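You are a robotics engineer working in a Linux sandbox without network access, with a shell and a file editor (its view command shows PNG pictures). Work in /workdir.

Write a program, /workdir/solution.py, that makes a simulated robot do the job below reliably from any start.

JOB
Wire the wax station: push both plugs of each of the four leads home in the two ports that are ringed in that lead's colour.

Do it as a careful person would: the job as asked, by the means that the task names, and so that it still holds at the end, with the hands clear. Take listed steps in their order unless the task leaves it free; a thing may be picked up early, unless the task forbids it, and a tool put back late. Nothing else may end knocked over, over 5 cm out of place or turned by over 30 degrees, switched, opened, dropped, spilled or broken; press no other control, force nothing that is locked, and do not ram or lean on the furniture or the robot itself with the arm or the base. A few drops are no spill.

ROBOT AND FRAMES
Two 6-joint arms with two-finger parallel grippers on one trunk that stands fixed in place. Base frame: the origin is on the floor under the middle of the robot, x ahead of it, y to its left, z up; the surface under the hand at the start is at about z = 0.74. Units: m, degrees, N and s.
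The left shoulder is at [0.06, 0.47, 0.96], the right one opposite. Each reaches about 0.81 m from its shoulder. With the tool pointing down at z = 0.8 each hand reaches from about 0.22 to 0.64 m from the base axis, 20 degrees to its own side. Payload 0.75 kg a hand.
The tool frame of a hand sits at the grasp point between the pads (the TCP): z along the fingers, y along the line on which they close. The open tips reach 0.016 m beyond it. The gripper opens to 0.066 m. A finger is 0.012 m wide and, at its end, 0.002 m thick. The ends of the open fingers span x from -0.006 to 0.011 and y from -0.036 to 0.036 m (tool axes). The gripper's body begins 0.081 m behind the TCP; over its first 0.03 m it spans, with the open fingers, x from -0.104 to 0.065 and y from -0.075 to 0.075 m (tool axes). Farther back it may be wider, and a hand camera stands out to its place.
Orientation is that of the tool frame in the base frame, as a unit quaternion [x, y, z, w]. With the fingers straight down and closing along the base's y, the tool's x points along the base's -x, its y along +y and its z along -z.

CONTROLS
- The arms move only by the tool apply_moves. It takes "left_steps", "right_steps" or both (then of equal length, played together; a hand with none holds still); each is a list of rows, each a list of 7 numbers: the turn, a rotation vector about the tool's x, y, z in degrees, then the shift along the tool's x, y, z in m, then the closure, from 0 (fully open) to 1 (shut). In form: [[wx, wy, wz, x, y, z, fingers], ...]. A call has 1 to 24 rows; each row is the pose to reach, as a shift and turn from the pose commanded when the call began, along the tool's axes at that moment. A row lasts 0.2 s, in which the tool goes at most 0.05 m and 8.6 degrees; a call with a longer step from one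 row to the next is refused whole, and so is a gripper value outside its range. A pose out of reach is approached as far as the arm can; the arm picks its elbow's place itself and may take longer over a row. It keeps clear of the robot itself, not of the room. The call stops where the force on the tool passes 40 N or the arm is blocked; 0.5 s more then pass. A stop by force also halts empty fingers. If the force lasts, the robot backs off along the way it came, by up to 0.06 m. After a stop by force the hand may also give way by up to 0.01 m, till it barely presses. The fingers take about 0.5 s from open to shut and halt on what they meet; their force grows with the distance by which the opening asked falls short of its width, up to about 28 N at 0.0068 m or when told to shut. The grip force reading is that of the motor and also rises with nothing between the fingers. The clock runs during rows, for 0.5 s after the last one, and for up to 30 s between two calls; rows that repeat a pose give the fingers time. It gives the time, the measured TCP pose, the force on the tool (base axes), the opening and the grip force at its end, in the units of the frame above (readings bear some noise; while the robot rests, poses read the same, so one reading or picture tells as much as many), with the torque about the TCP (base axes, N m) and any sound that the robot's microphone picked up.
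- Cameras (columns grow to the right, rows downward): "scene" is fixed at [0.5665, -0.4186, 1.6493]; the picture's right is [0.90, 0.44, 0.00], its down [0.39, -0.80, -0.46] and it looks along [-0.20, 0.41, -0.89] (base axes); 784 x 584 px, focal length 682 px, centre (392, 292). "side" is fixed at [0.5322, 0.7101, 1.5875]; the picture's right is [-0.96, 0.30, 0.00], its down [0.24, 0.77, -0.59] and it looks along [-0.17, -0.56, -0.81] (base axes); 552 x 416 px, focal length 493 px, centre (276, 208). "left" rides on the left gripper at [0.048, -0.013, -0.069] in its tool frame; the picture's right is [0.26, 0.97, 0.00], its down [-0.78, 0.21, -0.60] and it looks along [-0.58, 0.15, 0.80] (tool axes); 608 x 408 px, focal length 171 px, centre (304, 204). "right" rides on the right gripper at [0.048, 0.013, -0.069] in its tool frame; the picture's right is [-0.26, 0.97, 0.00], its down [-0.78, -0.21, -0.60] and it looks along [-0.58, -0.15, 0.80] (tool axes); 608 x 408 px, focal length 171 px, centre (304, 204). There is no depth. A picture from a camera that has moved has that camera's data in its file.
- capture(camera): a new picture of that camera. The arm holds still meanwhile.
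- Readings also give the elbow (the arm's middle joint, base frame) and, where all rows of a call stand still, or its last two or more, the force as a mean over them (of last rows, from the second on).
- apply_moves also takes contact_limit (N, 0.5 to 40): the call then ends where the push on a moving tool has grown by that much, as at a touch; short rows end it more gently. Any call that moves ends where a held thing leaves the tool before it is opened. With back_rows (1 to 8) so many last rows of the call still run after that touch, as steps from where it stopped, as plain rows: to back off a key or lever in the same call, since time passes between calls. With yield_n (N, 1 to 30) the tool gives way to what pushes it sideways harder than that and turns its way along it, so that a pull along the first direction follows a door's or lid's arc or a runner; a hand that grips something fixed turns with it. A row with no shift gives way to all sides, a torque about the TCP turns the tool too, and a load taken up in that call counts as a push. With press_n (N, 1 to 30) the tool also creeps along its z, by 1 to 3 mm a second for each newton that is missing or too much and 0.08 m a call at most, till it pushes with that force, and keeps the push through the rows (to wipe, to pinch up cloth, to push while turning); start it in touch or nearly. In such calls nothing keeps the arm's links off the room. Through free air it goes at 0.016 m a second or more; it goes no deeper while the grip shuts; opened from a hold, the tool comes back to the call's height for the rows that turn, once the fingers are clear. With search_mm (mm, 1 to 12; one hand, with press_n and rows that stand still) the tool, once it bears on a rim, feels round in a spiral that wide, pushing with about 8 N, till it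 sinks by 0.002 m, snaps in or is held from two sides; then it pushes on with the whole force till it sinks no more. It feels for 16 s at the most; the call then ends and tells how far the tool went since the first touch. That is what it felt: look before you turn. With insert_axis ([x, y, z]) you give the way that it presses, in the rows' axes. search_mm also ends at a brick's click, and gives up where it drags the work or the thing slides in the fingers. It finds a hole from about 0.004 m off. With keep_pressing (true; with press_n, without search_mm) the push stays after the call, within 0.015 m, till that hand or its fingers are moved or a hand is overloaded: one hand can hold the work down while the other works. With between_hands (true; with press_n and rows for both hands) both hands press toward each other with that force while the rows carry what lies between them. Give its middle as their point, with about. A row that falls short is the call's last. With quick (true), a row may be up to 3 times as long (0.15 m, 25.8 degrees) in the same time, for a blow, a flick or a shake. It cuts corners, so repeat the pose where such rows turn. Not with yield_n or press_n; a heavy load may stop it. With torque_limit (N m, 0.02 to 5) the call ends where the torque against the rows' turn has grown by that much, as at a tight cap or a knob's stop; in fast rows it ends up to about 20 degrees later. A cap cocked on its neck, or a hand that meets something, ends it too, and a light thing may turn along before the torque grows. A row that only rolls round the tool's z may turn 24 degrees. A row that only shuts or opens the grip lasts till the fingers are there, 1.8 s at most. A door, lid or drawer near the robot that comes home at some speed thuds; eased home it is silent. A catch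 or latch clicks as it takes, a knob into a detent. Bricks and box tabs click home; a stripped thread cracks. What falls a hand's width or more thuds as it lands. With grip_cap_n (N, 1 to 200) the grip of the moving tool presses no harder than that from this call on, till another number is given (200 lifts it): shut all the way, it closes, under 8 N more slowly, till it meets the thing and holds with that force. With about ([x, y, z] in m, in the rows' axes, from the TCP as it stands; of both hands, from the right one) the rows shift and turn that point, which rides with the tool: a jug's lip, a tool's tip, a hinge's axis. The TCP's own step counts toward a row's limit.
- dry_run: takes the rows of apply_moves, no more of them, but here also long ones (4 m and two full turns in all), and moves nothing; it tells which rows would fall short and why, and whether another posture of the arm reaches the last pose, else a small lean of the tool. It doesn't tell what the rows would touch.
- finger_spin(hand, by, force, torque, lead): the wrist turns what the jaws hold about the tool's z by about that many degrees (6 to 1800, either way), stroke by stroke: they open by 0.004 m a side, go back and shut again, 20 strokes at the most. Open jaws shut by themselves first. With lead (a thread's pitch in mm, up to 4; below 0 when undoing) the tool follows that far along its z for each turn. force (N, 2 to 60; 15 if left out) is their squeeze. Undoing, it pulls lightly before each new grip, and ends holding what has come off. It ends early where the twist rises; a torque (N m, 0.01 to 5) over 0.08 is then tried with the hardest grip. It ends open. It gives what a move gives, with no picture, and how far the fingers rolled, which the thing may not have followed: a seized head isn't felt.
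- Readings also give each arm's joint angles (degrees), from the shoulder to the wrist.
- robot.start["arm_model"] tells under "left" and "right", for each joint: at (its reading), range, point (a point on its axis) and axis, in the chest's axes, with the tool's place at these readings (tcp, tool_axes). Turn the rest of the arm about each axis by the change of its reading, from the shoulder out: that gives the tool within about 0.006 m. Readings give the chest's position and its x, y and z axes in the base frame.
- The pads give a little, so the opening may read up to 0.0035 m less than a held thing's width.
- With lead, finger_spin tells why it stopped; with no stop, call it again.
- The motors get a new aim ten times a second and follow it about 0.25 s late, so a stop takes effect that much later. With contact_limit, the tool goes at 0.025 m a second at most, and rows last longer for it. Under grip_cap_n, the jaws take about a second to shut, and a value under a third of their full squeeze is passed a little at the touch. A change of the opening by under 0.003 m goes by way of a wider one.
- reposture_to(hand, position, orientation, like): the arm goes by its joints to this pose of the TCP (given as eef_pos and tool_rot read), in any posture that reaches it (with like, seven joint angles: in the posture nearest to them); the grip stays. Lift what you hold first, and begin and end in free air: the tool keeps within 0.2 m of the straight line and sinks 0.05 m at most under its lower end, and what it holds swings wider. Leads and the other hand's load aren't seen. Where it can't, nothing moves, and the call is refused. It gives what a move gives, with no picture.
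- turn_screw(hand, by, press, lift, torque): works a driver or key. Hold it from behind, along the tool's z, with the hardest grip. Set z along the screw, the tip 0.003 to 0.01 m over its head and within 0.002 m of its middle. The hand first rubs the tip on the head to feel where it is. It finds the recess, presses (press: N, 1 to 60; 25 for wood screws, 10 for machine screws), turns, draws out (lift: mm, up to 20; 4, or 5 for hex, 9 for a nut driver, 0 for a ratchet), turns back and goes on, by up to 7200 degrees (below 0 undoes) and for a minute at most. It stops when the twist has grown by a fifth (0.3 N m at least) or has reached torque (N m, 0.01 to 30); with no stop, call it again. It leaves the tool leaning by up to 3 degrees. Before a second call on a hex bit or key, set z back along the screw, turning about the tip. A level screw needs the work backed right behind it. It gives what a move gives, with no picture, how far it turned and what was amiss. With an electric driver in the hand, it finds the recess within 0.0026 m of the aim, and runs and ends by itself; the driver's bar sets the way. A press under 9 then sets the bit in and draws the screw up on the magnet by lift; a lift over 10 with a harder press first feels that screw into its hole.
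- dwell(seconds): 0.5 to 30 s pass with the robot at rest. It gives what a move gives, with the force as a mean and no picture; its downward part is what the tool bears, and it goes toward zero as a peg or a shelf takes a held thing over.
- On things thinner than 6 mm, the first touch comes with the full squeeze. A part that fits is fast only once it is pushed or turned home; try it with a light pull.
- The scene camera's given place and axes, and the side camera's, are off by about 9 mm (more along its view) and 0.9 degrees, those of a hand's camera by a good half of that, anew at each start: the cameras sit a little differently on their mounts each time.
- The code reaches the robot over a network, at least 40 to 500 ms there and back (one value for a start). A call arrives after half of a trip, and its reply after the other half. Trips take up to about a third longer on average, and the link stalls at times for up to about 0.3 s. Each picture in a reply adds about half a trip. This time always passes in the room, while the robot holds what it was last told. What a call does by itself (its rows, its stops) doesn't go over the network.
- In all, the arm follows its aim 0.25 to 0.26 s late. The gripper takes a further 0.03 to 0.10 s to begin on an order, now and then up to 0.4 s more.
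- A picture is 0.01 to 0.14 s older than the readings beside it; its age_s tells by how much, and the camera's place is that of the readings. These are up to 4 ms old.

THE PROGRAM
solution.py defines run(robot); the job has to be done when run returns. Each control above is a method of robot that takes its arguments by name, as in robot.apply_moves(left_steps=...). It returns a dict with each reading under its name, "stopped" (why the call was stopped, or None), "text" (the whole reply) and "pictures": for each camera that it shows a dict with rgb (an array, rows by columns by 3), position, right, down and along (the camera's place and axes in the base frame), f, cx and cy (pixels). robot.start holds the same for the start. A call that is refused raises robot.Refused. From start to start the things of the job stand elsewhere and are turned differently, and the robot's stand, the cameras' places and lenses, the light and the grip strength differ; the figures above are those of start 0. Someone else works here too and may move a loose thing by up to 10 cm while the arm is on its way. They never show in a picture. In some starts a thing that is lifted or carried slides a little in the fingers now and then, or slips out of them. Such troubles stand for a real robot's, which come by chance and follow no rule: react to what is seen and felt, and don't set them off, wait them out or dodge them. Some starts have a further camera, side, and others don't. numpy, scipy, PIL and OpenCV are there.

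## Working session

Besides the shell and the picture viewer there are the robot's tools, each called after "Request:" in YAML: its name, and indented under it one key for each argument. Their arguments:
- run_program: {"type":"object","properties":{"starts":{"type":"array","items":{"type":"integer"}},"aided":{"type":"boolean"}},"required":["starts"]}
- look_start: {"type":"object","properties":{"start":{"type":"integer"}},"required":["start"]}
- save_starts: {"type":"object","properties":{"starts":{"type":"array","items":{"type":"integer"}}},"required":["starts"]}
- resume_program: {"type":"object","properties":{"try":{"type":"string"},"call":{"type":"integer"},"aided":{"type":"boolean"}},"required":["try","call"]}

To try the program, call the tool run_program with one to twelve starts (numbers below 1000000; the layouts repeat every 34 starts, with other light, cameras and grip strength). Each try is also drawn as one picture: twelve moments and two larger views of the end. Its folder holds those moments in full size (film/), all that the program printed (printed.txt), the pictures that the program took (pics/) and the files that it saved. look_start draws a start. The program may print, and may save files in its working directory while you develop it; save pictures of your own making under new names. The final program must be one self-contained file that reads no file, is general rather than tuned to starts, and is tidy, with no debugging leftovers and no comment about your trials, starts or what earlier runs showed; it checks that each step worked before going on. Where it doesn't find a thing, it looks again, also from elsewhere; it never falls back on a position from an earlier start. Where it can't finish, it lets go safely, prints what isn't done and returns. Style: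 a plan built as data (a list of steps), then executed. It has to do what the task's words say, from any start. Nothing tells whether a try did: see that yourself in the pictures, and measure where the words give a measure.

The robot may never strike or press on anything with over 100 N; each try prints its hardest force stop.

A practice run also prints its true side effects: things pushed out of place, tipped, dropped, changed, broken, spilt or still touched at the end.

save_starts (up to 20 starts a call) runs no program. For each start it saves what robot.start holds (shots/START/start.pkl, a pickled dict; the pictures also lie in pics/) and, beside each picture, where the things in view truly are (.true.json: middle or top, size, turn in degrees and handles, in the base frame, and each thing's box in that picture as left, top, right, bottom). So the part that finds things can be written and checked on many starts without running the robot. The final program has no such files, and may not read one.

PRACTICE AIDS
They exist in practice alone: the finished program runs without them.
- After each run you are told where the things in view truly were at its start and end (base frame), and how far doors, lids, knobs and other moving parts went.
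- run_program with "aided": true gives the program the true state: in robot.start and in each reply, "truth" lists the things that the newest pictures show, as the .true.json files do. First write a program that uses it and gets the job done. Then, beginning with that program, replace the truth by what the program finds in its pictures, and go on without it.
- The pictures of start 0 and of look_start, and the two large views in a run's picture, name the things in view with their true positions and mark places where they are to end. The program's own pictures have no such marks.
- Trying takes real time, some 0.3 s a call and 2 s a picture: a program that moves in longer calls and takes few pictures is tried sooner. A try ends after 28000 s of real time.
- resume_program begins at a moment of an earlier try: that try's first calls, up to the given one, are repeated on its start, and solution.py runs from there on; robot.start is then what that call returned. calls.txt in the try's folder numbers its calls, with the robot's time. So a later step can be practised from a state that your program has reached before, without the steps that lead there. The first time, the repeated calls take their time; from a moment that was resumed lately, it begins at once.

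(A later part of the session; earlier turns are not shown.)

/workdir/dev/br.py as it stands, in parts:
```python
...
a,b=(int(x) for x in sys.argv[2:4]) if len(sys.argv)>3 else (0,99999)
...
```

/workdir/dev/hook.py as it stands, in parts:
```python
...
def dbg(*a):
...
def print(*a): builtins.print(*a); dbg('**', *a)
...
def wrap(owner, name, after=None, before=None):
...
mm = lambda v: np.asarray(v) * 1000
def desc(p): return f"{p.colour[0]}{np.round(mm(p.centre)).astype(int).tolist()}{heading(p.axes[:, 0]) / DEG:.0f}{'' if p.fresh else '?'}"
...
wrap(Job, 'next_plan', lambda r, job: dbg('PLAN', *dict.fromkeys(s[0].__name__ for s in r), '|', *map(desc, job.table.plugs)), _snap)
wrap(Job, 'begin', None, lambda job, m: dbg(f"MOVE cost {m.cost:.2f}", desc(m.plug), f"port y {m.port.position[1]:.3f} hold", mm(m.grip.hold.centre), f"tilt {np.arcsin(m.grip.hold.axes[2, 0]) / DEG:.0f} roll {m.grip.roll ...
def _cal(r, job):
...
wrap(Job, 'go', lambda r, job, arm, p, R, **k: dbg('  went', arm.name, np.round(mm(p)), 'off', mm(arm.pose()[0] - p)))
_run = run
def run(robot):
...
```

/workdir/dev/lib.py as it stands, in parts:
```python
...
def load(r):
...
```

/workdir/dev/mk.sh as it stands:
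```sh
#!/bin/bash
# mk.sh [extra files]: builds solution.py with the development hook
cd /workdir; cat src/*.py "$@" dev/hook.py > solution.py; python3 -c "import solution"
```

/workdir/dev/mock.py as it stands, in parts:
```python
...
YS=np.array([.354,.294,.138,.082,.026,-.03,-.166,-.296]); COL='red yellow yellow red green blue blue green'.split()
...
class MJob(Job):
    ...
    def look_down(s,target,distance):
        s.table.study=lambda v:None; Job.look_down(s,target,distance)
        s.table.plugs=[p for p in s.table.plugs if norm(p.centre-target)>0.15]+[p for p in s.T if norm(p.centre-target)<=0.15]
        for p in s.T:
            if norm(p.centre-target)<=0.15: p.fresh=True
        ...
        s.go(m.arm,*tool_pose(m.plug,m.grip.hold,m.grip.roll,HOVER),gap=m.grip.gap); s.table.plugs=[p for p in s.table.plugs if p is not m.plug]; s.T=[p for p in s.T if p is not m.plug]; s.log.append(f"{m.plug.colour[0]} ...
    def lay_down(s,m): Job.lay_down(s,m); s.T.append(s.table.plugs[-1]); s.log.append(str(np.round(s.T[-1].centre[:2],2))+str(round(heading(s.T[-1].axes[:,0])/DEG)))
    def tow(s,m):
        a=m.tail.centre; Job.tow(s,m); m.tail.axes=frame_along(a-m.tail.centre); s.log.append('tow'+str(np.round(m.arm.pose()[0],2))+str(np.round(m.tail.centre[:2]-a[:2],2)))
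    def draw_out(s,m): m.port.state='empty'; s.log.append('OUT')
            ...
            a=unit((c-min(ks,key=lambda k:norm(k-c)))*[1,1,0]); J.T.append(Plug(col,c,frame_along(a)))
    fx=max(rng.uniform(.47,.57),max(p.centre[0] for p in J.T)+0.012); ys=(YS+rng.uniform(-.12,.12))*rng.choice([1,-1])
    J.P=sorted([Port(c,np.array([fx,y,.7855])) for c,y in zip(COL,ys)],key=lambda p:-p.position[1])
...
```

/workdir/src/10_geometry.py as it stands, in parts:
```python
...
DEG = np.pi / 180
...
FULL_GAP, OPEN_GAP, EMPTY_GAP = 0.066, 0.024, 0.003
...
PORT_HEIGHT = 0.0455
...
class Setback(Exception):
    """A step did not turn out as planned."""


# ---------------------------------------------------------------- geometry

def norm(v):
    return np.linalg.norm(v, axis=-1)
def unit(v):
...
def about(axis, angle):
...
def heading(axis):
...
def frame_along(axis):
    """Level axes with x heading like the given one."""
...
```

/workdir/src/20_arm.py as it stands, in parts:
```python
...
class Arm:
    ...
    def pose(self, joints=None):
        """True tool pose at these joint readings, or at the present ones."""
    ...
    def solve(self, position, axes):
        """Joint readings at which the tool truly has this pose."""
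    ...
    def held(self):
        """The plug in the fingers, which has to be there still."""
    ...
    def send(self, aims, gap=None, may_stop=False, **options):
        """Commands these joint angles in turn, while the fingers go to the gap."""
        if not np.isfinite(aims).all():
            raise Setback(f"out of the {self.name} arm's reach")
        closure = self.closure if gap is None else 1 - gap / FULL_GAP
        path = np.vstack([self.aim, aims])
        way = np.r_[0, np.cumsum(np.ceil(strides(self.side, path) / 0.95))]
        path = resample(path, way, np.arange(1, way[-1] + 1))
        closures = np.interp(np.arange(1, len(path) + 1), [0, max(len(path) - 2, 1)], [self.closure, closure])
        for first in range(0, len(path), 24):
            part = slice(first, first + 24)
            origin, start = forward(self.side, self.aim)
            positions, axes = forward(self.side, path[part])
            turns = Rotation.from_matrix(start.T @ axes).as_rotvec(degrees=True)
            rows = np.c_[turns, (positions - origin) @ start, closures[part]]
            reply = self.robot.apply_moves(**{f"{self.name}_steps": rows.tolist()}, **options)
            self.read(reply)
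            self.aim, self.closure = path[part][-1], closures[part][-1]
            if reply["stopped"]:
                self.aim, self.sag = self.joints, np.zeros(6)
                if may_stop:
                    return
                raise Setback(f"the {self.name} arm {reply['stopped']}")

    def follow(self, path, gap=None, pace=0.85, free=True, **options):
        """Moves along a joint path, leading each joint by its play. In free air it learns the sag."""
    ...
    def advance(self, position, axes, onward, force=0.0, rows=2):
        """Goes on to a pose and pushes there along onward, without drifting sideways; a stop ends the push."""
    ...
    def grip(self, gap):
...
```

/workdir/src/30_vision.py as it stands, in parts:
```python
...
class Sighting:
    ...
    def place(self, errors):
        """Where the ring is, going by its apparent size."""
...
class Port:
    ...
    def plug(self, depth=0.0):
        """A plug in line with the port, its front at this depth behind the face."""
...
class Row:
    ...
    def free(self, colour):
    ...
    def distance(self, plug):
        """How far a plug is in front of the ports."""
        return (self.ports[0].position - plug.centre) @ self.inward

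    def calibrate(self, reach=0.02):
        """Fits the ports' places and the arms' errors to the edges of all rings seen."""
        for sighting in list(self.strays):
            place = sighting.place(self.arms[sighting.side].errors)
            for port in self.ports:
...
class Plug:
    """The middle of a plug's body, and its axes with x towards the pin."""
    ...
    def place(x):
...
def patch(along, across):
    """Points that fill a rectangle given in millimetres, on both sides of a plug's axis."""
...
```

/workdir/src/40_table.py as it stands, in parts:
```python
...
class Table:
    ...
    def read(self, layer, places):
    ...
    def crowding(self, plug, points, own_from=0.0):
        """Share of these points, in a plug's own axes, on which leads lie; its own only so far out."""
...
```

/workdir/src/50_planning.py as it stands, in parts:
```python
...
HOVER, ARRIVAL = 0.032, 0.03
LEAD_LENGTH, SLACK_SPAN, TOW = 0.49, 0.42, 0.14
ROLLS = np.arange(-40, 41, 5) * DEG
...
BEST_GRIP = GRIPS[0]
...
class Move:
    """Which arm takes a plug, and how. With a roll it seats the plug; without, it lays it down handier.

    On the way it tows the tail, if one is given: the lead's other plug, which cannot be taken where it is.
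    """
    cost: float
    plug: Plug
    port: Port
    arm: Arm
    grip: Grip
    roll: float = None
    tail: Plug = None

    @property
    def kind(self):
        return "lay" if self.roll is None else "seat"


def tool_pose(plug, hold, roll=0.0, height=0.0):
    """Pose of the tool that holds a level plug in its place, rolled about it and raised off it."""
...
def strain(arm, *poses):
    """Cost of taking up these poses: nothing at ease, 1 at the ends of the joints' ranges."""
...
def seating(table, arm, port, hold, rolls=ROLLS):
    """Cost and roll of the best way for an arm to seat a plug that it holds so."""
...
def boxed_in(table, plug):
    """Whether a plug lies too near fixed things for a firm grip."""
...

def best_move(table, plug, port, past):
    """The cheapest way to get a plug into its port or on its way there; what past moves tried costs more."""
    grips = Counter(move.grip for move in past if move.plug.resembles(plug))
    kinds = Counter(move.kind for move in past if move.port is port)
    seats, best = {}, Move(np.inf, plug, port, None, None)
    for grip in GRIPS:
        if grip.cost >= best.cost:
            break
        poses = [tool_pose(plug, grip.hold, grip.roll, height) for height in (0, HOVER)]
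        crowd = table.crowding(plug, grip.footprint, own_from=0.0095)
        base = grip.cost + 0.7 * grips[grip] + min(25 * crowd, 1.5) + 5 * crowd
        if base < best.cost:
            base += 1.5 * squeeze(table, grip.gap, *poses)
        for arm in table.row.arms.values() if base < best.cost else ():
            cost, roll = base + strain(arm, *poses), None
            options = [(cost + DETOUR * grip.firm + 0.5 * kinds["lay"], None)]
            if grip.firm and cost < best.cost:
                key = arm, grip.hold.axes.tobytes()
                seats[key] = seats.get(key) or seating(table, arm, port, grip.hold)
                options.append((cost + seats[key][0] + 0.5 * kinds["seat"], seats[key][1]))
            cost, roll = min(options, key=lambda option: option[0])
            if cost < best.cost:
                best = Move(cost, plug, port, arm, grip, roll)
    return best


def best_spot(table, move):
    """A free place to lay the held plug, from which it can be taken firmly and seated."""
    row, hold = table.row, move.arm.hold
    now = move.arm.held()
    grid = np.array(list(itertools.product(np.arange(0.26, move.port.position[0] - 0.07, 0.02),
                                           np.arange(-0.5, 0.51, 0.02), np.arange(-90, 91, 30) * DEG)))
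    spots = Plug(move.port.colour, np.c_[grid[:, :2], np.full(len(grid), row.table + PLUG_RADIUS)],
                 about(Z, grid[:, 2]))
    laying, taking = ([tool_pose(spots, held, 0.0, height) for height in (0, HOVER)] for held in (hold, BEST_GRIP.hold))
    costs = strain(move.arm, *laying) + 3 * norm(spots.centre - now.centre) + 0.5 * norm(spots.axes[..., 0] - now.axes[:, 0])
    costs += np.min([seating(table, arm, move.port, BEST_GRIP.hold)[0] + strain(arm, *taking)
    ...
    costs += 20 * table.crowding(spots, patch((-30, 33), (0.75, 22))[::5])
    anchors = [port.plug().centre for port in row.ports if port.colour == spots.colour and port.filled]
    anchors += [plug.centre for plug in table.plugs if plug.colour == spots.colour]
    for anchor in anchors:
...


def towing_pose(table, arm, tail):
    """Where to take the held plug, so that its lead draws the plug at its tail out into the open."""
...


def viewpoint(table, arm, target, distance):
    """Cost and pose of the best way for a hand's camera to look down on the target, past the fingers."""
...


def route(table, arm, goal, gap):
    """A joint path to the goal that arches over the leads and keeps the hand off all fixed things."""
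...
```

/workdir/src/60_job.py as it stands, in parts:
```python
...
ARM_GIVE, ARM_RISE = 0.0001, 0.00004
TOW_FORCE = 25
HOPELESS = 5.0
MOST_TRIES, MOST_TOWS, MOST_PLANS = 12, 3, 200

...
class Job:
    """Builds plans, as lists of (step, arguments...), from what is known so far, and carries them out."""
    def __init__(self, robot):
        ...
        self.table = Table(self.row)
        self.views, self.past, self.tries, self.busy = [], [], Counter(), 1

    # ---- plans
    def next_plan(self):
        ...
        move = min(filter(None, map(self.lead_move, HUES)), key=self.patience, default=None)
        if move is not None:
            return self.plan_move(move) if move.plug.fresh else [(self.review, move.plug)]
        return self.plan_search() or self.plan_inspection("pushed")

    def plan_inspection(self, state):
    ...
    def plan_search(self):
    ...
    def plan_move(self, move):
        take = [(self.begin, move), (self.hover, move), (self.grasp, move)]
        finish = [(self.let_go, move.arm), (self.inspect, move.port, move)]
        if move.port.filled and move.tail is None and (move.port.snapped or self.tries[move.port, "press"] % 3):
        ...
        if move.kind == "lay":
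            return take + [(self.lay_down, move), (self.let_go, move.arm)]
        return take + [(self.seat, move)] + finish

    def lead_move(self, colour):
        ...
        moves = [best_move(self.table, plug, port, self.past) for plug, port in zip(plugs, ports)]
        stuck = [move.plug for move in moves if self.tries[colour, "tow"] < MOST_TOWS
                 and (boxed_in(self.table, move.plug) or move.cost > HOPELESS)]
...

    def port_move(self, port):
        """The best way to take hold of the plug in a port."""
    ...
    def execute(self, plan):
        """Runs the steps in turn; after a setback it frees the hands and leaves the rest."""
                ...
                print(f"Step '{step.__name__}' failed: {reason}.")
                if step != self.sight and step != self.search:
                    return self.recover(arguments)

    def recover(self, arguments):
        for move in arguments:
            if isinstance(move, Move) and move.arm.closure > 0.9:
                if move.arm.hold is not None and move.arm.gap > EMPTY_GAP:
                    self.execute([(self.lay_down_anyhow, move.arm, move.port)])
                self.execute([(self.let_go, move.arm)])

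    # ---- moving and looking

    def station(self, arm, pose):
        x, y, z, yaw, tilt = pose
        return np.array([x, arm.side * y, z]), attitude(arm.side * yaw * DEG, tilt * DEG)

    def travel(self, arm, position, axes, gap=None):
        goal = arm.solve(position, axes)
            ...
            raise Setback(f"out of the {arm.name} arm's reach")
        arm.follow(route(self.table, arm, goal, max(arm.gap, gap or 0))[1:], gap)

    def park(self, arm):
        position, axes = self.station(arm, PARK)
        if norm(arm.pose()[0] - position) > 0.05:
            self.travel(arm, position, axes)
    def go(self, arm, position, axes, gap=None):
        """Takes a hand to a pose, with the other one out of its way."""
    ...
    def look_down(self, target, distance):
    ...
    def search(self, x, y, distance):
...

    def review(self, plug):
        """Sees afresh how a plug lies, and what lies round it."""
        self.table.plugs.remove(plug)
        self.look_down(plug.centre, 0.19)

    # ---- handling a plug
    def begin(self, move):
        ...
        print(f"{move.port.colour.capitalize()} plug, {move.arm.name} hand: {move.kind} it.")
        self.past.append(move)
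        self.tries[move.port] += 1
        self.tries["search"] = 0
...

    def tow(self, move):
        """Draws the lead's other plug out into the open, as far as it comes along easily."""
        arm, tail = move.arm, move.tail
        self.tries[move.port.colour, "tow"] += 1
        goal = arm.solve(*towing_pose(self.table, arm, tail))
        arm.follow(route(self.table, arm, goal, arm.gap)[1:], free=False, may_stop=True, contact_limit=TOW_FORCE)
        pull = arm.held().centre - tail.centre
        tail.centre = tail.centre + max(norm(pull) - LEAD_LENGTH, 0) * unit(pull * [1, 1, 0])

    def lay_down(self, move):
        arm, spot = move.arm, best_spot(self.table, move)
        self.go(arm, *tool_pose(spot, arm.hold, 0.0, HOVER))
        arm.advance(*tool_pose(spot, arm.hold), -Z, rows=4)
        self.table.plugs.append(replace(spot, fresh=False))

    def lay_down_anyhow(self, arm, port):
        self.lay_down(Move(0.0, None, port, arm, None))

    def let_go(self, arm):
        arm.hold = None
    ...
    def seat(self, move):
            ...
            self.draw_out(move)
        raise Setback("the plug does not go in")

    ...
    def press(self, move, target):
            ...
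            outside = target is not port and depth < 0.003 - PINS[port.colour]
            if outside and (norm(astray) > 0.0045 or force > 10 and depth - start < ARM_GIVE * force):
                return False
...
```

View /workdir/dev/a.png

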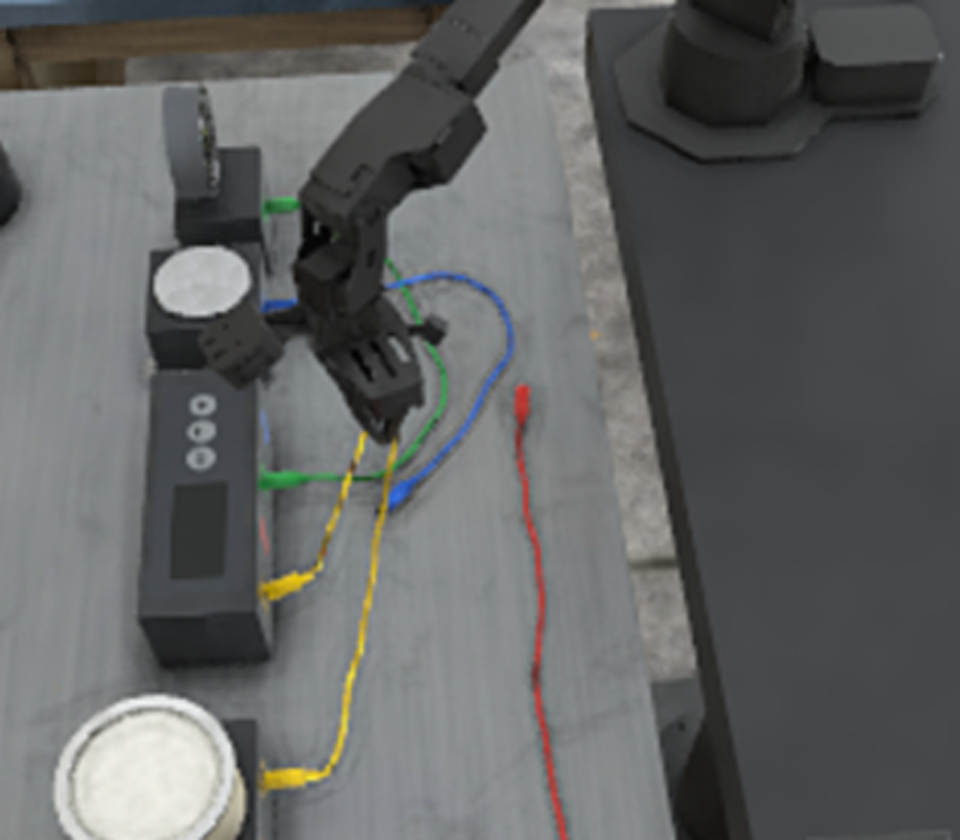

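```bash
cd /workdir && cat > dev/tow.py <<'E'
"""tow.py batch: where the hand towed to, and where the tail went"""
exec(open('/workdir/dev/lib.py').read())
import re
for d in sorted(glob.glob(f'/workdir/runs/{sys.argv[1]}_*')):
    lines=open(d+'/dbg.txt').read().split('\n'); L=None
    for i,l in enumerate(lines):
        m=re.match(r'\[(\d+) .*MOVE cost \S+ (\w)\[(.*?)\].* tail (\w)\[(.*?)\](-?\d+)',l)
        if not m: continue
        L=L or pickle.load(open(d+'/log.pkl','rb')); c=int(m[1]); hand=None
        for k in range(c,min(c+25,len(L['log']))):
            n,kw,e=L['log'][k]
            if 'contact_limit' in kw: h=[a for a in kw if a.endswith('steps')][0].split('_')[0]; hand=np.array(e[h+'_eef_pos'])*1000; st=e['stopped']
        tail=np.array(eval(m[5]),float); nxt=None
        for l2 in lines[i+1:]:
            if 'PLAN' in l2:
                r=re.findall(r' '+m[4]+r'\[(.*?)\](-?\d+)(?= |$)',l2)
                if r: nxt=r; break
        if hand is None: continue
        pull=hand-tail; pred=tail+unit(pull*[1,1,0])*max(norm(pull)-490,0)
        print(d[-11:],m[2],'head',m[3],'hand',np.round(hand),'tail',tail[:2],m[6],'pred',np.round(pred[:2]),'got',nxt,(st or '')[:40])
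E
python3 dev/tow.py 016; python3 dev/tow.py 015; python3 dev/br.py 016_start28 | sed -n '/MOVE cost.*b\[/,$p' | cut -c1-250 | head -30
```

```text
016_start11 b head 463, 334, 745 hand [259. 434. 823.] tail [ 491. -149.] -87 pred [438. -16.] got [('445, -21, 746', '-86')] 
016_start11 r head 352, 304, 745 hand [257. 413. 820.] tail [ 447. -172.] -80 pred [407. -48.] got [('418, -41, 746', '-74')] 
016_start13 y head 443, 389, 741 hand [267. 472. 818.] tail [ 480. -102.] -87 pred [436.  17.] got [('439, 19, 742', '-80')] 
016_start13 g head 369, 201, 741 hand [296. 332. 818.] tail [ 499. -251.] -80 pred [ 456. -127.] got [('414, -127, 741', '-84')] 
016_start15 b head 447, -172, 742 hand [ 293. -290.  820.] tail [474. 296.] 93 pred [436. 173.] got [('452, 163, 741', '74')] 
016_start15 y head 446, 439, 741 hand [289. 556. 820.] tail [488. -38.] 84 pred [443.  96.] got [('462, 105, 741', '-24')] 
016_start16 y head 420, -54, 746 hand [ 265. -127.  817.] tail [510. 430.] 77 pred [461. 318.] got [('481, 293, 745', '69')] 
016_start16 g head 312, -178, 745 hand [ 260. -284.  820.] tail [444. 297.] 74 pred [407. 178.] got [('384, 110, 745', '72')] 
016_start17 b head 373, -273, 745 hand [ 291. -396.  819.] tail [476. 199.] 78 pred [435.  68.] got [('438, 70, 744', '71')] 
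016_start17 y head 376, -43, 745 hand [ 260. -139.  873.] tail [481. 438.] 78 pred [431. 306.] got [('446, 300, 745', '68')] 
016_start21 y head 383, 424, 746 hand [290. 536. 823.] tail [497. -54.] -82 pred [451.  78.] got [('469, 77, 745', '-79')] 
016_start21 g head 499, 20, 784 hand [259. 399. 822.] tail [ 467. -185.] 3 pred [422. -58.] got [('351, 46, 745', '48')] 
016_start21 r head 499, 348, 786 hand [ 247.  594. 1013.] tail [424.  90.] -119 pred [388. 191.] got [('353, 262, 745', '-172')] 
016_start28 y head 450, 421, 746 hand [280. 512. 821.] tail [498. -68.] -84 pred [451.  57.] got [('483, 36, 745', '-69')] 
016_start29 y head 468, 481, 745 hand [284. 574. 819.] tail [498. -11.] -86 pred [451. 118.] got [('453, 118, 745', '-73')] 
/016_start8 b head 467, -260, 744 hand [ 267. -341.  824.] tail [540. 229.] 81 pred [477.  97.] got [('524, 49, 745', '27')] 
/016_start9 b head 455, 140, 745 hand [253. 236. 823.] tail [ 469. -349.] -87 pred [ 421. -219.] got [('434, -237, 745', '-90')] 
/015_start3 r head 438, 373, 744 hand [257. 452. 822.] tail [ 537. -112.] -84 pred [473.  18.] got [('505, 26, 744', '-67')] 
/015_start3 y head 536, 371, 745 hand [258. 455. 821.] tail [543. -98.] -86 pred [481.  22.] got [('497, 33, 744', '-58')] 
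015_start35 b head 462, -352, 744 hand [ 261. -435.  823.] tail [503. 140.] 82 pred [449.  12.] got [('464, 0, 743', '51')] 
/015_start4 g head 209, 166, 744 hand [408. 242. 827.] tail [ 207. -330.] -90 pred [ 247. -215.] got [('215, -229, 744', '-48')] 
/015_start6 y head 466, -170, 745 hand [ 290. -272.  822.] tail [470. 306.] 92 pred [435. 193.] got [('454, 144, 745', '112')] 
/015_start6 y head 492, 133, 785 hand [ 250.  602. 1012.] tail [452. 130.] 108 pred [420. 205.] got [('366, 344, 745', '67')] 
/015_start7 b head 362, -319, 746 hand [ 252. -438.  822.] tail [483. 151.] 78 pred [429.  14.] got [('445, 9, 745', '32')] 
/015_start7 y head 408, 310, 746 hand [285. 438. 822.] tail [ 465. -162.] -75 pred [425. -27.] got [('401, -49, 746', '-53')] 
[146 t283 p32] MOVE cost 0.00 b[398, -308, 746]-84 port y -0.164 hold [1.2 0. 12.8] tilt 30 roll 0 gap 0.024 seat 0 tail None crowd 0.00
      right hand: seat it.
      p33 fit [0.2 -1.3 0.9] p0.3 y0.3 s0.98 S down [1.1 -1. 1.4] gap 11.8
      p34 fit [-1.3 -0.3 0.8] p1.8 y-0.4 s0.86 ring[-0.8 0.3] S 0:-18.2(-0.8,-0.7) 0:-15.3(-0.9,0.2) 0:-11.1(-1.3,-0.3) 0:-9.6(-1.2,0.1) 4:-8.7(-0.8,-0.2) 8:-7.8 12:-7.2 16:-6.4 20:-5.6 SNAP 24:-2.8 24:-1.5 ring[-0.7 0.]
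      p35 fit [0.8 -0.5 0.2] p-1.1 y1.2 s0.81 (review)
[175 t333 p36] PLAN  g[284, 178, 746]94 b[309, 174, 747]114 g[319, -309, 746]-86?
[175 t333 p36] MOVE cost 3.14 b[309, 174, 747]114 port y -0.028 hold [2.2 0. 14.6] tilt 30 roll 15 gap 0.024 seat -25 tail None crowd 0.15
      left hand: seat it.
      p37 fit [-0.5 -0. 0.6] p-1.5 y1.0 s0.81 S down [-0.2 0.4 2.4] gap 13.1
[183 t357 p38] ** Step 'seat' failed: the plug slipped out.
[186 t362 p38] PLAN  g[284, 178, 746]94? g[319, -309, 746]-86?
[192 t373 p41] PLAN  b[357, 129, 746]68 g[284, 176, 745]94 g[319, -309, 746]-86?
[192 t373 p41] MOVE cost 2.48 b[357, 129, 746]68 port y -0.028 hold [1.2 0. 14.7] tilt 5 roll 0 gap 0.019 seat None tail None crowd 0.01
      left hand: lay it.
      p42 fit [3.8 -0.7 1.4] p0.7 y-0.6 s0.69 S down [-1.4 2.8 -3.8] gap 0.0
[197 t385 p42] ** Step 'grasp' failed: the fingers did not close on the plug alone.
      (review)
[202 t394 p43] PLAN  b[357, 131, 746]66 g[284, 178, 745]94 g[319, -309, 746]-86?
[202 t394 p43] MOVE cost 2.95 b[357, 131, 746]66 port y -0.028 hold [1.2 0. 14.7] tilt -5 roll 0 gap 0.019 seat None tail None crowd 0.00
      left hand: lay it.
      p44 fit [-1.2 0.5 1.5] p0.2 y-0.2 s0.92 S down [1.4 -1.8 1.1] gap 11.7 down [2.9 -3.5 1.3] (review)
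[215 t422 p45] PLAN  b[422, 158, 746]60 g[284, 178, 745]94? g[319, -309, 746]-86?
[215 t422 p45] MOVE cost 0.84 b[422, 158, 746]60 port y -0.028 hold [1.2 0. 12.8] tilt 30 roll 0 gap 0.024 seat -25 tail None crowd 0.00
      left hand: seat it.
      p46 fit [0.6 0.3 0.5] p-4.0 y-0.8 s0.95 S down [0.8 -0.5 1.8] gap 11.7
      p47 fit [-0.7 0. 0.8] p2.5 y0.2 s0.65 ring[0.3 -0.] S 0:-17.6(1.5,-0.5) 0:-15.5(0.9,-0.7) 0:-11.9(-0.8,1.0) 0:-9.6(-0.3,-1.0) 4:-6.3(0.8,-0.7) 8:-6.2 12:-5.6 16:-4.8 20:-3.9 BLK 24:-0.9 BLK SNAP 28:0.7 BLK 28:0.7 ring[0.2 0.3]
      p48 fit [0.9 0.3 0.2] p-0.5 y-0.9 s0.77 (review)
[245 t473 p49] PLAN  g[284, 178, 745]94 g[319, -309, 746]-86?
[245 t473 p49] MOVE cost 0.30 g[284, 178, 745]94 port y 0.028 hold [1.7 0. 13.8] tilt 30 roll 8 gap 0.024 seat -10 tail None crowd 0.00
      left hand: seat it.
```

```bash
cd /workdir && cat > dev/top.py <<'E'
import json,cv2,numpy as np,glob,sys
ims=[]
for n in range(0,34,2):
    out=None
    for c in ('scene','side'):
        try: J=json.load(open(f'shots/{n}/pics/000_{c}.json')); im=cv2.imread(f'shots/{n}/pics/000_{c}.png')
        except Exception: continue
        xs=np.arange(0.8,0.1,-0.005); ys=np.arange(0.95,-0.95,-0.005)
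        P=np.stack(np.broadcast_arrays(xs[:,None],ys[None],0.74),-1)-np.array(J['position'])
        z=P@np.array(J['along']); u=J['cx']+J['f']*(P@np.array(J['right']))/z; v=J['cy']+J['f']*(P@np.array(J['down']))/z
        w=cv2.remap(im,np.float32(u),np.float32(v),cv2.INTER_LINEAR)
        out=w if out is None else np.where((out.sum(-1)==0)[...,None],w,out)
    for y in (0.7,-0.7): k=int((0.95-y)/0.005); cv2.line(out,(k,60),(k,120),(255,0,255),1)
    cv2.putText(out,str(n),(5,20),0,0.6,(0,255,255),2); ims.append(out)
ims.append(0*ims[0])
cv2.imwrite('dev/a.png',np.vstack([np.hstack(ims[i:i+3]) for i in range(0,18,3)]))
E
python3 dev/top.py; grep -h "went" runs/016_*/dbg.txt runs/015_*/dbg.txt | python3 -c "
import sys,re,numpy as np
v=np.array([np.linalg.norm([float(x) for x in re.search(r'off \[(.*)\]',l)[1].split()]) for l in sys.stdin])
print(len(v),np.percentile(v,[50,90,99]),np.sort(v)[-25:].round())"; grep -A1 "went" runs/016_*/dbg.txt runs/015_*/dbg.txt | grep -B1 -E "fit|down" | grep went | grep -E " 7[89][0-9]\.\]" | python3 -c "
import sys,re,numpy as np
L=[(np.linalg.norm([float(x) for x in re.search(r'off \[(.*)\]',l)[1].split()]),l.strip()) for l in sys.stdin]
for v,l in sorted(L)[-14:]: print(round(v),l)"
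```

```text
1062 [ 3.40514246  6.56892818 12.38682376] [ 9.  9. 10. 10. 10. 10. 10. 10. 11. 11. 11. 11. 12. 12. 13. 13. 14. 15.
 16. 17. 28. 44. 53. 56. 80.]
9 runs/016_start28/dbg.txt:[125 t=253 p=29]   went left [462. 352. 797.] off [-5.2  6.  -4.3]
9 runs/016_start15/dbg.txt:[129 t=286 p=29]   went left [454. -28. 797.] off [ 6.   6.7 -1.5]
10 runs/016_start13/dbg.txt:[238 t=469 p=46]   went right [385. -75. 785.] off [-3.8 -8.3 -3. ]
10 runs/016_start8/dbg.txt:[175 t=391 p=43]   went left [508. 458. 795.] off [-6.1 -5.4 -5.2]
10 runs/015_start3/dbg.txt:[227 t=530 p=45]   went right [330. 146. 788.] off [ 2.7 -0.5 -9.6]
10 runs/015_start4/dbg.txt:[229 t=472 p=51]   went left [409. 296. 795.] off [ 0.1 10.1 -2.1]
11 runs/016_start13/dbg.txt:[34 t=80 p=16]   went left [443. 384. 785.] off [ 4.3 -9.7 -2.4]
11 runs/016_start21/dbg.txt:[297 t=586 p=49]   went left [461.  77. 794.] off [-6.1 -9.   1.6]
11 runs/016_start21/dbg.txt:[436 t=815 p=60]   went left [418.  61. 790.] off [ -3.4 -10.3   3.1]
13 runs/016_start15/dbg.txt:[186 t=392 p=37]   went right [459.  17. 792.] off [-10.4   8.5  -0.6]
17 runs/016_start13/dbg.txt:[213 t=414 p=42]   went right [400. -23. 786.] off [  7.3 -13.4  -7. ]
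28 runs/016_start29/dbg.txt:[214 t=441 p=45]   went left [457. -29. 797.] off [16.5 22.4 -5.5]
44 runs/016_start13/dbg.txt:[209 t=405 p=41]   went right [ 462. -133.  793.] off [-19.1  38.8   9.6]
53 runs/016_start13/dbg.txt:[228 t=443 p=45]   went right [ 420. -136.  790.] off [-15.3  47.7  17.5]
```

View /workdir/dev/a.png

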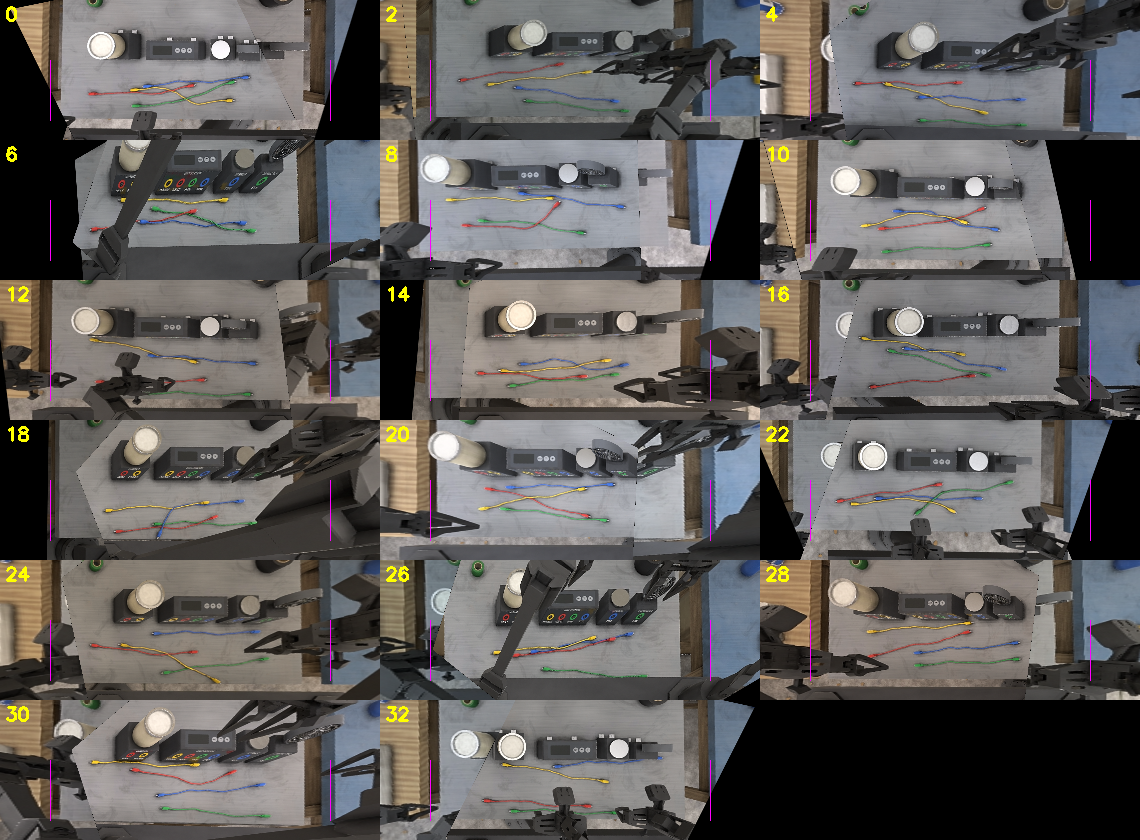

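```bash
cd /workdir && rm -rf src_v16 && cp -r src src_v16 && python3 - <<'E'
import re
def sub(f,a,b):
    s=open(f).read(); assert s.count(a)==1,(f,a,s.count(a)); open(f,'w').write(s.replace(a,b))
G,A,V,T,P,J=[f'src/{n}.py' for n in '10_geometry 20_arm 30_vision 40_table 50_planning 60_job'.split()]
sub(G,'''    """A step did not turn out as planned."""
''','''    """A step did not turn out as planned."""


class Snag(Setback):
    """The held plug cannot be brought where it is to go, as when its lead has caught on another."""
''')
sub(V,'''        return (self.ports[0].position - plug.centre) @ self.inward
''','''        return (self.ports[0].position - plug.centre) @ self.inward

    def aside(self, position):
        """How far a place is from the middle of the row, to either side."""
        return abs(position[..., 1] - (self.ports[0].position[1] + self.ports[-1].position[1]) / 2)
''')
sub(P,'LEAD_LENGTH, SLACK_SPAN, TOW = 0.49, 0.42, 0.14','LEAD_LENGTH, SLACK_SPAN, TOW, FARTHEST_ASIDE = 0.5, 0.42, 0.14, 0.55')
sub(P,'''    On the way it tows the tail, if one is given: the lead's other plug, which cannot be taken where it is.
''','''    If a tail is given, the move for the lead's other plug, it first tows that plug to a better place.
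''')
sub(P,'''    tail: Plug = None
''','''    tail: "Move" = None
    stuck: bool = False
''')
sub(P,'''def best_move(''','''def overshoot(plug, port):
    """How far a plug has to be carried back along its own lead, which hooks all that lies across that part."""
    return np.maximum((plug.centre[..., 1] - port.position[1]) * plug.axes[..., 1, 0], 0)


def best_move(''')
sub(P,'def best_spot(table, move):','def best_spot(table, arm, port):')
s=open(P).read(); a=s.index('def best_spot'); b=s.index('def towing_pose'); c=s.index('def viewpoint')
body=s[a:b].replace('move.arm','arm').replace('move.port','port')
body=body.replace('''    row, hold = table.row, arm.hold
    now = arm.held()
''','''    row, hold, now = table.row, arm.hold, arm.held()
''').replace('''seating(table, arm, port, BEST_GRIP.hold)[0] + strain(arm, *taking)
                     for arm in''','''seating(table, taker, port, BEST_GRIP.hold)[0] + strain(taker, *taking)
                     for taker in''').replace('''[port.plug().centre for port in row.ports if port.colour == spots.colour and port.filled]''','''[other.plug().centre for other in row.ports if other.colour == spots.colour and other.filled]''')
tow='''def towed(table, tail, head):
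    """Where a plug comes to lie when the other end of its lead is taken to this place."""
    span = (head - tail.centre) * [1, 1, 0]
    drawn = np.maximum(norm(span) - LEAD_LENGTH + 2 * (head[..., 2] - table.row.table) ** 2, 0)[..., None]
    return Plug(tail.colour, tail.centre + drawn * unit(span), frame_along(np.where(drawn, -span, tail.axes[:, 0])))


def towing_pose(table, arm, tail):
    """Where to take the held plug, so that its lead draws the tail to a free place abreast of its port."""
    row, now = table.row, arm.held()
    grid = np.array(list(itertools.product(np.arange(0.26, 0.45, 0.03), np.arange(-0.7, 0.71, 0.02),
                                           row.table + np.arange(0.07, 0.3, 0.04), np.arange(-90, 91, 45) * DEG)))
    grid = grid[row.aside(grid) < FARTHEST_ASIDE]
    positions, axes = tool_pose(Plug(now.colour, grid[:, :3], about(Z, grid[:, 3])), arm.hold)
    ends = towed(table, tail.plug, grid[:, :3])
    drawn = norm(ends.centre - tail.plug.centre)
    costs = 30 * np.maximum(overshoot(ends, tail.port), TOW * tail.stuck - drawn) + 6 * drawn
    costs += 20 * (0.14 - row.distance(ends)).clip(0) + 20 * (0.28 - ends.centre[:, 0]).clip(0)
    costs += 15 * table.crowding(ends, patch((-45, 27), (0.75, 19))[::11], own_from=np.inf)
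    costs += strain(arm, (positions, axes)) + 2 * norm(grid[:, :3] - now.centre) + 4 * grid[:, 2]
    costs += 0.3 * abs(grid[:, 3] - heading(now.axes[:, 0]))
    return positions[costs.argmin()], axes[costs.argmin()]


'''
open(P,'w').write(s[:a]+body+tow+s[c:])

sub(J,'MOST_TRIES, MOST_TOWS, MOST_PLANS = 12, 3, 200','MOST_TRIES, MOST_TOWS, MOST_PLANS = 12, 4, 200')
sub(J,'TOW_FORCE = 25\n','TOW_FORCE, HELD_BACK = 25, 0.02\n')
sub(J,'''        self.views, self.past, self.tries, self.busy = [], [], Counter(), 1
''','''        self.views, self.past, self.tries, self.snagged = [], [], Counter(), set()
        self.busy, self.under_way = 1, None
''')
sub(J,'''        if move is not None:
            return self.plan_move(move) if move.plug.fresh else [(self.review, move.plug)]
        return self.plan_search() or self.plan_inspection("pushed")
''','''        if move is None:
            return self.plan_search() or self.plan_inspection("pushed")
        if not move.plug.fresh:
            return [(self.review, move.plug, 0.0)]
        if move.tail is not None and not move.tail.plug.fresh:
            return [(self.review, move.tail.plug, 0.09)]
        return self.plan_move(move)
''')
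sub(J,'[(self.lay_down, move), (self.let_go, move.arm)]','[(self.lay_down, move.arm, move.port), (self.let_go, move.arm)]')
s=open(J).read(); a=s.index('        stuck = [move.plug for'); b=s.index('    def port_move')
s=s[:a]+'''        for move in moves if self.tries[colour, "tow"] < MOST_TOWS else ():
            move.stuck = move.cost > HOPELESS or move.port in self.snagged or boxed_in(self.table, move.plug)
            if len(moves) == 2 and (move.stuck or overshoot(move.plug, move.port) > 0.05):
                moves[move is moves[0]].tail = move
        tail = next((move for move in moves if move.stuck), None)
        for port in self.row.ports:
            if port.colour == colour and (port.state == "loose" or port.filled and tail):
                moves.append(replace(self.port_move(port), tail=tail, cost=HOPELESS * bool(tail)))
        moves = [move for move in moves if np.isfinite(move.cost) and self.tries[move.port] < MOST_TRIES]
        return min(moves, key=self.drawbacks, default=None)

    def drawbacks(self, move):
        """What speaks against a move among those for its lead. The plug for the outer port goes first."""
        cost = move.cost - 14 * self.row.aside(move.port.position) * (len(self.row.free(move.port.colour)) == 2)
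        if move.port.filled:
            return cost
        return (cost + 0.2 * (move.arm.side != self.busy) + 5 * move.stuck
                + 8 * self.table.crowding(move.plug, patch((6, 27), (0.75, 6)), own_from=0.01))

    def patience(self, move):
        """How well a move can wait. A lead that is half done or bars the ports goes first, then the nearest."""
        colour = move.port.colour
        nearest = min((self.row.distance(plug) for plug in self.table.plugs if plug.colour == colour), default=0)
        return (10 * nearest + 0.5 * move.cost + 0.2 * (not move.plug.fresh)
                + 2.5 * (len(self.row.free(colour)) == 2 and nearest > 0.05))

'''+s[b:]
a=s.index('                if step != self.sight and'); b=s.index('    # ---- moving and looking')
s=s[:a]+'''                if step != self.sight and step != self.search:
                    return self.recover(isinstance(reason, Snag))

    def recover(self, snagged):
        """Puts down what is held. A snagged plug goes back where it lay, so that its lead is slack again."""
        move, self.under_way = self.under_way, None
        if move is None or move.arm.closure < 0.9:
            return
        if snagged:
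            self.snagged.add(move.port)
        if move.arm.hold is not None and move.arm.gap > EMPTY_GAP:
            back = snagged and move.plug.centre[2] < self.row.table + PORT_HEIGHT / 2
            self.execute([(self.set_down, move.arm, move.plug, move.grip.roll) if back
                          else (self.lay_down, move.arm, move.port)])
        self.execute([(self.let_go, move.arm)])

'''+s[b:]
open(J,'w').write(s)
sub(J,'''        arm.follow(route(self.table, arm, goal, max(arm.gap, gap or 0))[1:], gap)
''','''        arm.follow(route(self.table, arm, goal, max(arm.gap, gap or 0))[1:], gap)
        if arm.hold is not None and norm(arm.pose()[0] - position) > HELD_BACK:
            arm.sag = np.zeros(6)
            raise Snag("the lead holds the plug back")
''')
sub(A,'''                raise Setback(f"the {self.name} arm {reply['stopped']}")''','''                raise (Setback if self.hold is None else Snag)(f"the {self.name} arm {reply['stopped']}")''')
sub(J,'''    def review(self, plug):
        """Sees afresh how a plug lies, and what lies round it."""
        self.table.plugs.remove(plug)
        self.look_down(plug.centre, 0.19)
''','''    def review(self, plug, behind):
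        """Sees afresh how a plug lies, and what lies round it, with the view centred so far behind it."""
        self.table.plugs.remove(plug)
        self.look_down(plug.centre - behind * plug.axes[:, 0], 0.19 + behind / 3)
''')
sub(J,'''        self.past.append(move)
''','''        self.under_way = move
        self.past.append(move)
''')
s=open(J).read(); a=s.index('    def tow(self'); b=s.index('    def let_go')
s=s[:a]+'''    def tow(self, move):
        """Draws the lead's other plug out from under what lies across it, as far as it comes along easily."""
        arm, tail = move.arm, move.tail.plug
        self.tries[move.port.colour, "tow"] += 1
        self.snagged.discard(move.tail.port)
        goal = arm.solve(*towing_pose(self.table, arm, move.tail))
        arm.follow(route(self.table, arm, goal, arm.gap)[1:], free=False, may_stop=True, contact_limit=TOW_FORCE)
        end = towed(self.table, tail, arm.held().centre)
        tail.centre, tail.axes = end.centre, end.axes

    def lay_down(self, arm, port):
        self.set_down(arm, best_spot(self.table, arm, port), 0.0)

    def set_down(self, arm, spot, roll):
        self.go(arm, *tool_pose(spot, arm.hold, roll, HOVER))
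        arm.advance(*tool_pose(spot, arm.hold, roll), -Z, rows=4)
        self.table.plugs.append(replace(spot, fresh=False))

'''+s[b:]
open(J,'w').write(s)
sub(J,'raise Setback("the plug does not go in")','raise Snag("the plug does not go in")')
sub(J,'''force > 10 and depth - start < ARM_GIVE * force):''','''force > 22 or force > 10 and depth - start < ARM_GIVE * force):''')
E
grep -n "outside" src/60_job.py; python3 dev/pr.py 015 | awk '{print}' | grep -v SNAP | cut -c1-150 | head -30
```

```text
398:            outside = target is not port and depth < 0.003 - PINS[port.colour]
399:            if outside and (norm(astray) > 0.0045 or force > 22 or force > 10 and depth - start < ARM_GIVE * force):
== 015_start3
== 015_start35
      ** Step 'grasp' failed: the fingers did not close on the plug alone.
BR -10.3(-0.4,-0.4) -10.0 -9.4 -9.1 | 12N (-0.7,0.4)
== 015_start4
YL -13.6(0.2,-0.3) -11.5 -9.5 -6.7 -6.3 -4.9 -4.7 -4.2 -2.5 B -0.3 B 5.2 | 36N (0.3,4.8)
      ** Step 'seat' failed: the plug cannot be seated as it lies in the fingers.
      ** Step 'grasp' failed: the fingers did not close on the plug alone.
      ** Step 'inspect' failed: a red plug is loose.
GR  -2.6 -1.4 -1.0 -0.2 -0.1 0.0 0.4 0.6 1.7 2.3 | 36N (-0.2,1.2)
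== 015_start5
BL -9.1(0.3,1.2) -7.1 -6.0 -3.5 -3.0 -1.9 B -0.5 | 24N (2.5,4.7)
YL -13.0(0.3,-0.9) -10.9 -9.9 -6.4 -5.4 -4.9 -3.7 -2.0 0.3 B 8.6 | 36N (1.4,9.6)
      ** Step 'seat' failed: the plug slipped out.
      ** Step 'inspect' failed: a yellow plug is loose.
== 015_start6
== 015_start7
```

```bash
cd /workdir && python3 - <<'E'
def sub(f,a,b):
    s=open(f).read(); assert s.count(a)==1,(f,a,s.count(a)); open(f,'w').write(s.replace(a,b))
J='src/60_job.py'
sub(J,'''            if outside and (norm(astray) > 0.0045 or force > 22 or force > 10 and depth - start < ARM_GIVE * force):
''','''            unyielding = force > 30 or force > 10 and depth - start < ARM_GIVE * force
            if outside and (unyielding or norm(astray) > 0.0045):
''')
sub(J,'''        for move in moves if self.tries[colour, "tow"] < MOST_TOWS else ():
            move.stuck = move.cost > HOPELESS or move.port in self.snagged or boxed_in(self.table, move.plug)
            if len(moves) == 2 and (move.stuck or overshoot(move.plug, move.port) > 0.05):
                moves[move is moves[0]].tail = move
''','''        if self.tries[colour, "tow"] < MOST_TOWS:
            for move in moves:
                move.stuck = move.cost > HOPELESS or move.port in self.snagged or boxed_in(self.table, move.plug)
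            for move, other in itertools.permutations(moves, 2):
                move.tail = other if other.stuck or overshoot(other.plug, other.port) > 0.05 else None
''')
sub('dev/hook.py',"m.tail and desc(m.tail)","m.tail and desc(m.tail.plug) + '!' * m.tail.stuck")
sub('dev/hook.py',"_run = run","wrap(Job, 'tow', lambda r, job, m: dbg('towed to', np.round(mm(m.arm.pose()[0])), 'tail', desc(m.tail.plug)))\n_run = run")
M='dev/mock.py'
sub(M,"def lay_down(s,m): Job.lay_down(s,m);","def lay_down(s,*m): Job.lay_down(s,*m);")
sub(M,"a=m.tail.centre; Job.tow(s,m); m.tail.axes=frame_along(a-m.tail.centre); s.log.append('tow'+str(np.round(m.arm.pose()[0],2))+str(np.round(m.tail.centre[:2]-a[:2],2)))","t=m.tail.plug; a=t.centre; Job.tow(s,m); s.log.append('tow%s(%.2f %.2f %.2f|%.2f %.2f o%.2f)'%('!'*m.tail.stuck,*m.arm.pose()[0],*(t.centre[:2]-a[:2]),overshoot(t,m.tail.port)))")
sub(M,"ys=(YS+rng.uniform(-.12,.12))*rng.choice([1,-1])","ys=YS+np.mean([p.centre[1] for p in J.T])-0.05")
sub(M,"norm(p.centre-target)>0.15]+[p for p in s.T if norm(p.centre-target)<=0.15]","norm(p.centre-target)>0.15]+[p for p in s.T if norm(p.centre-target)<=0.15]")
sub(M,"rng.uniform(.47,.57)",".513")
E
dev/mk.sh && (python3 dev/mock.py 0 1 2 3 4 5 6 7 8 9 10 11 & python3 dev/mock.py 12 13 14 15 16 17 18 19 20 21 22 & python3 dev/mock.py 23 24 25 26 27 28 29 30 31 32 33; wait) 2>&1 | cut -c1-420
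```

```text
Traceback (most recent call last):
  File "/workdir/dev/mock.py", line 56, in <module>
    J.execute(plan)
    ~~~~~~~~~^^^^^^
  File "<string>", line 1169, in execute
  File "/workdir/dev/mock.py", line 31, in tow
    t=m.tail.plug; a=t.centre; Job.tow(s,m); s.log.append('tow%s(%.2f %.2f %.2f|%.2f %.2f o%.2f)'%('!'*m.tail.stuck,*m.arm.pose()[0],*(t.centre[:2]-a[:2]),overshoot(t,m.tail.port)))
                                                                                                   ~~~^~~~~~~~~~~~~
TypeError: can't multiply sequence by non-int of type 'numpy.bool'
Traceback (most recent call last):
  File "/workdir/dev/mock.py", line 56, in <module>
    J.execute(plan)
    ~~~~~~~~~^^^^^^
  File "<string>", line 1169, in execute
  File "/workdir/dev/mock.py", line 31, in tow
    t=m.tail.plug; a=t.centre; Job.tow(s,m); s.log.append('tow%s(%.2f %.2f %.2f|%.2f %.2f o%.2f)'%('!'*m.tail.stuck,*m.arm.pose()[0],*(t.centre[:2]-a[:2]),overshoot(t,m.tail.port)))
                                                                                                   ~~~^~~~~~~~~~~~~
TypeError: can't multiply sequence by non-int of type 'numpy.bool'
Traceback (most recent call last):
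  File "/workdir/dev/mock.py", line 56, in <module>
    J.execute(plan)
    ~~~~~~~~~^^^^^^
  File "<string>", line 1169, in execute
  File "/workdir/dev/mock.py", line 31, in tow
    t=m.tail.plug; a=t.centre; Job.tow(s,m); s.log.append('tow%s(%.2f %.2f %.2f|%.2f %.2f o%.2f)'%('!'*m.tail.stuck,*m.arm.pose()[0],*(t.centre[:2]-a[:2]),overshoot(t,m.tail.port)))
                                                                                                   ~~~^~~~~~~~~~~~~
TypeError: can't multiply sequence by non-int of type 'numpy.bool'
```

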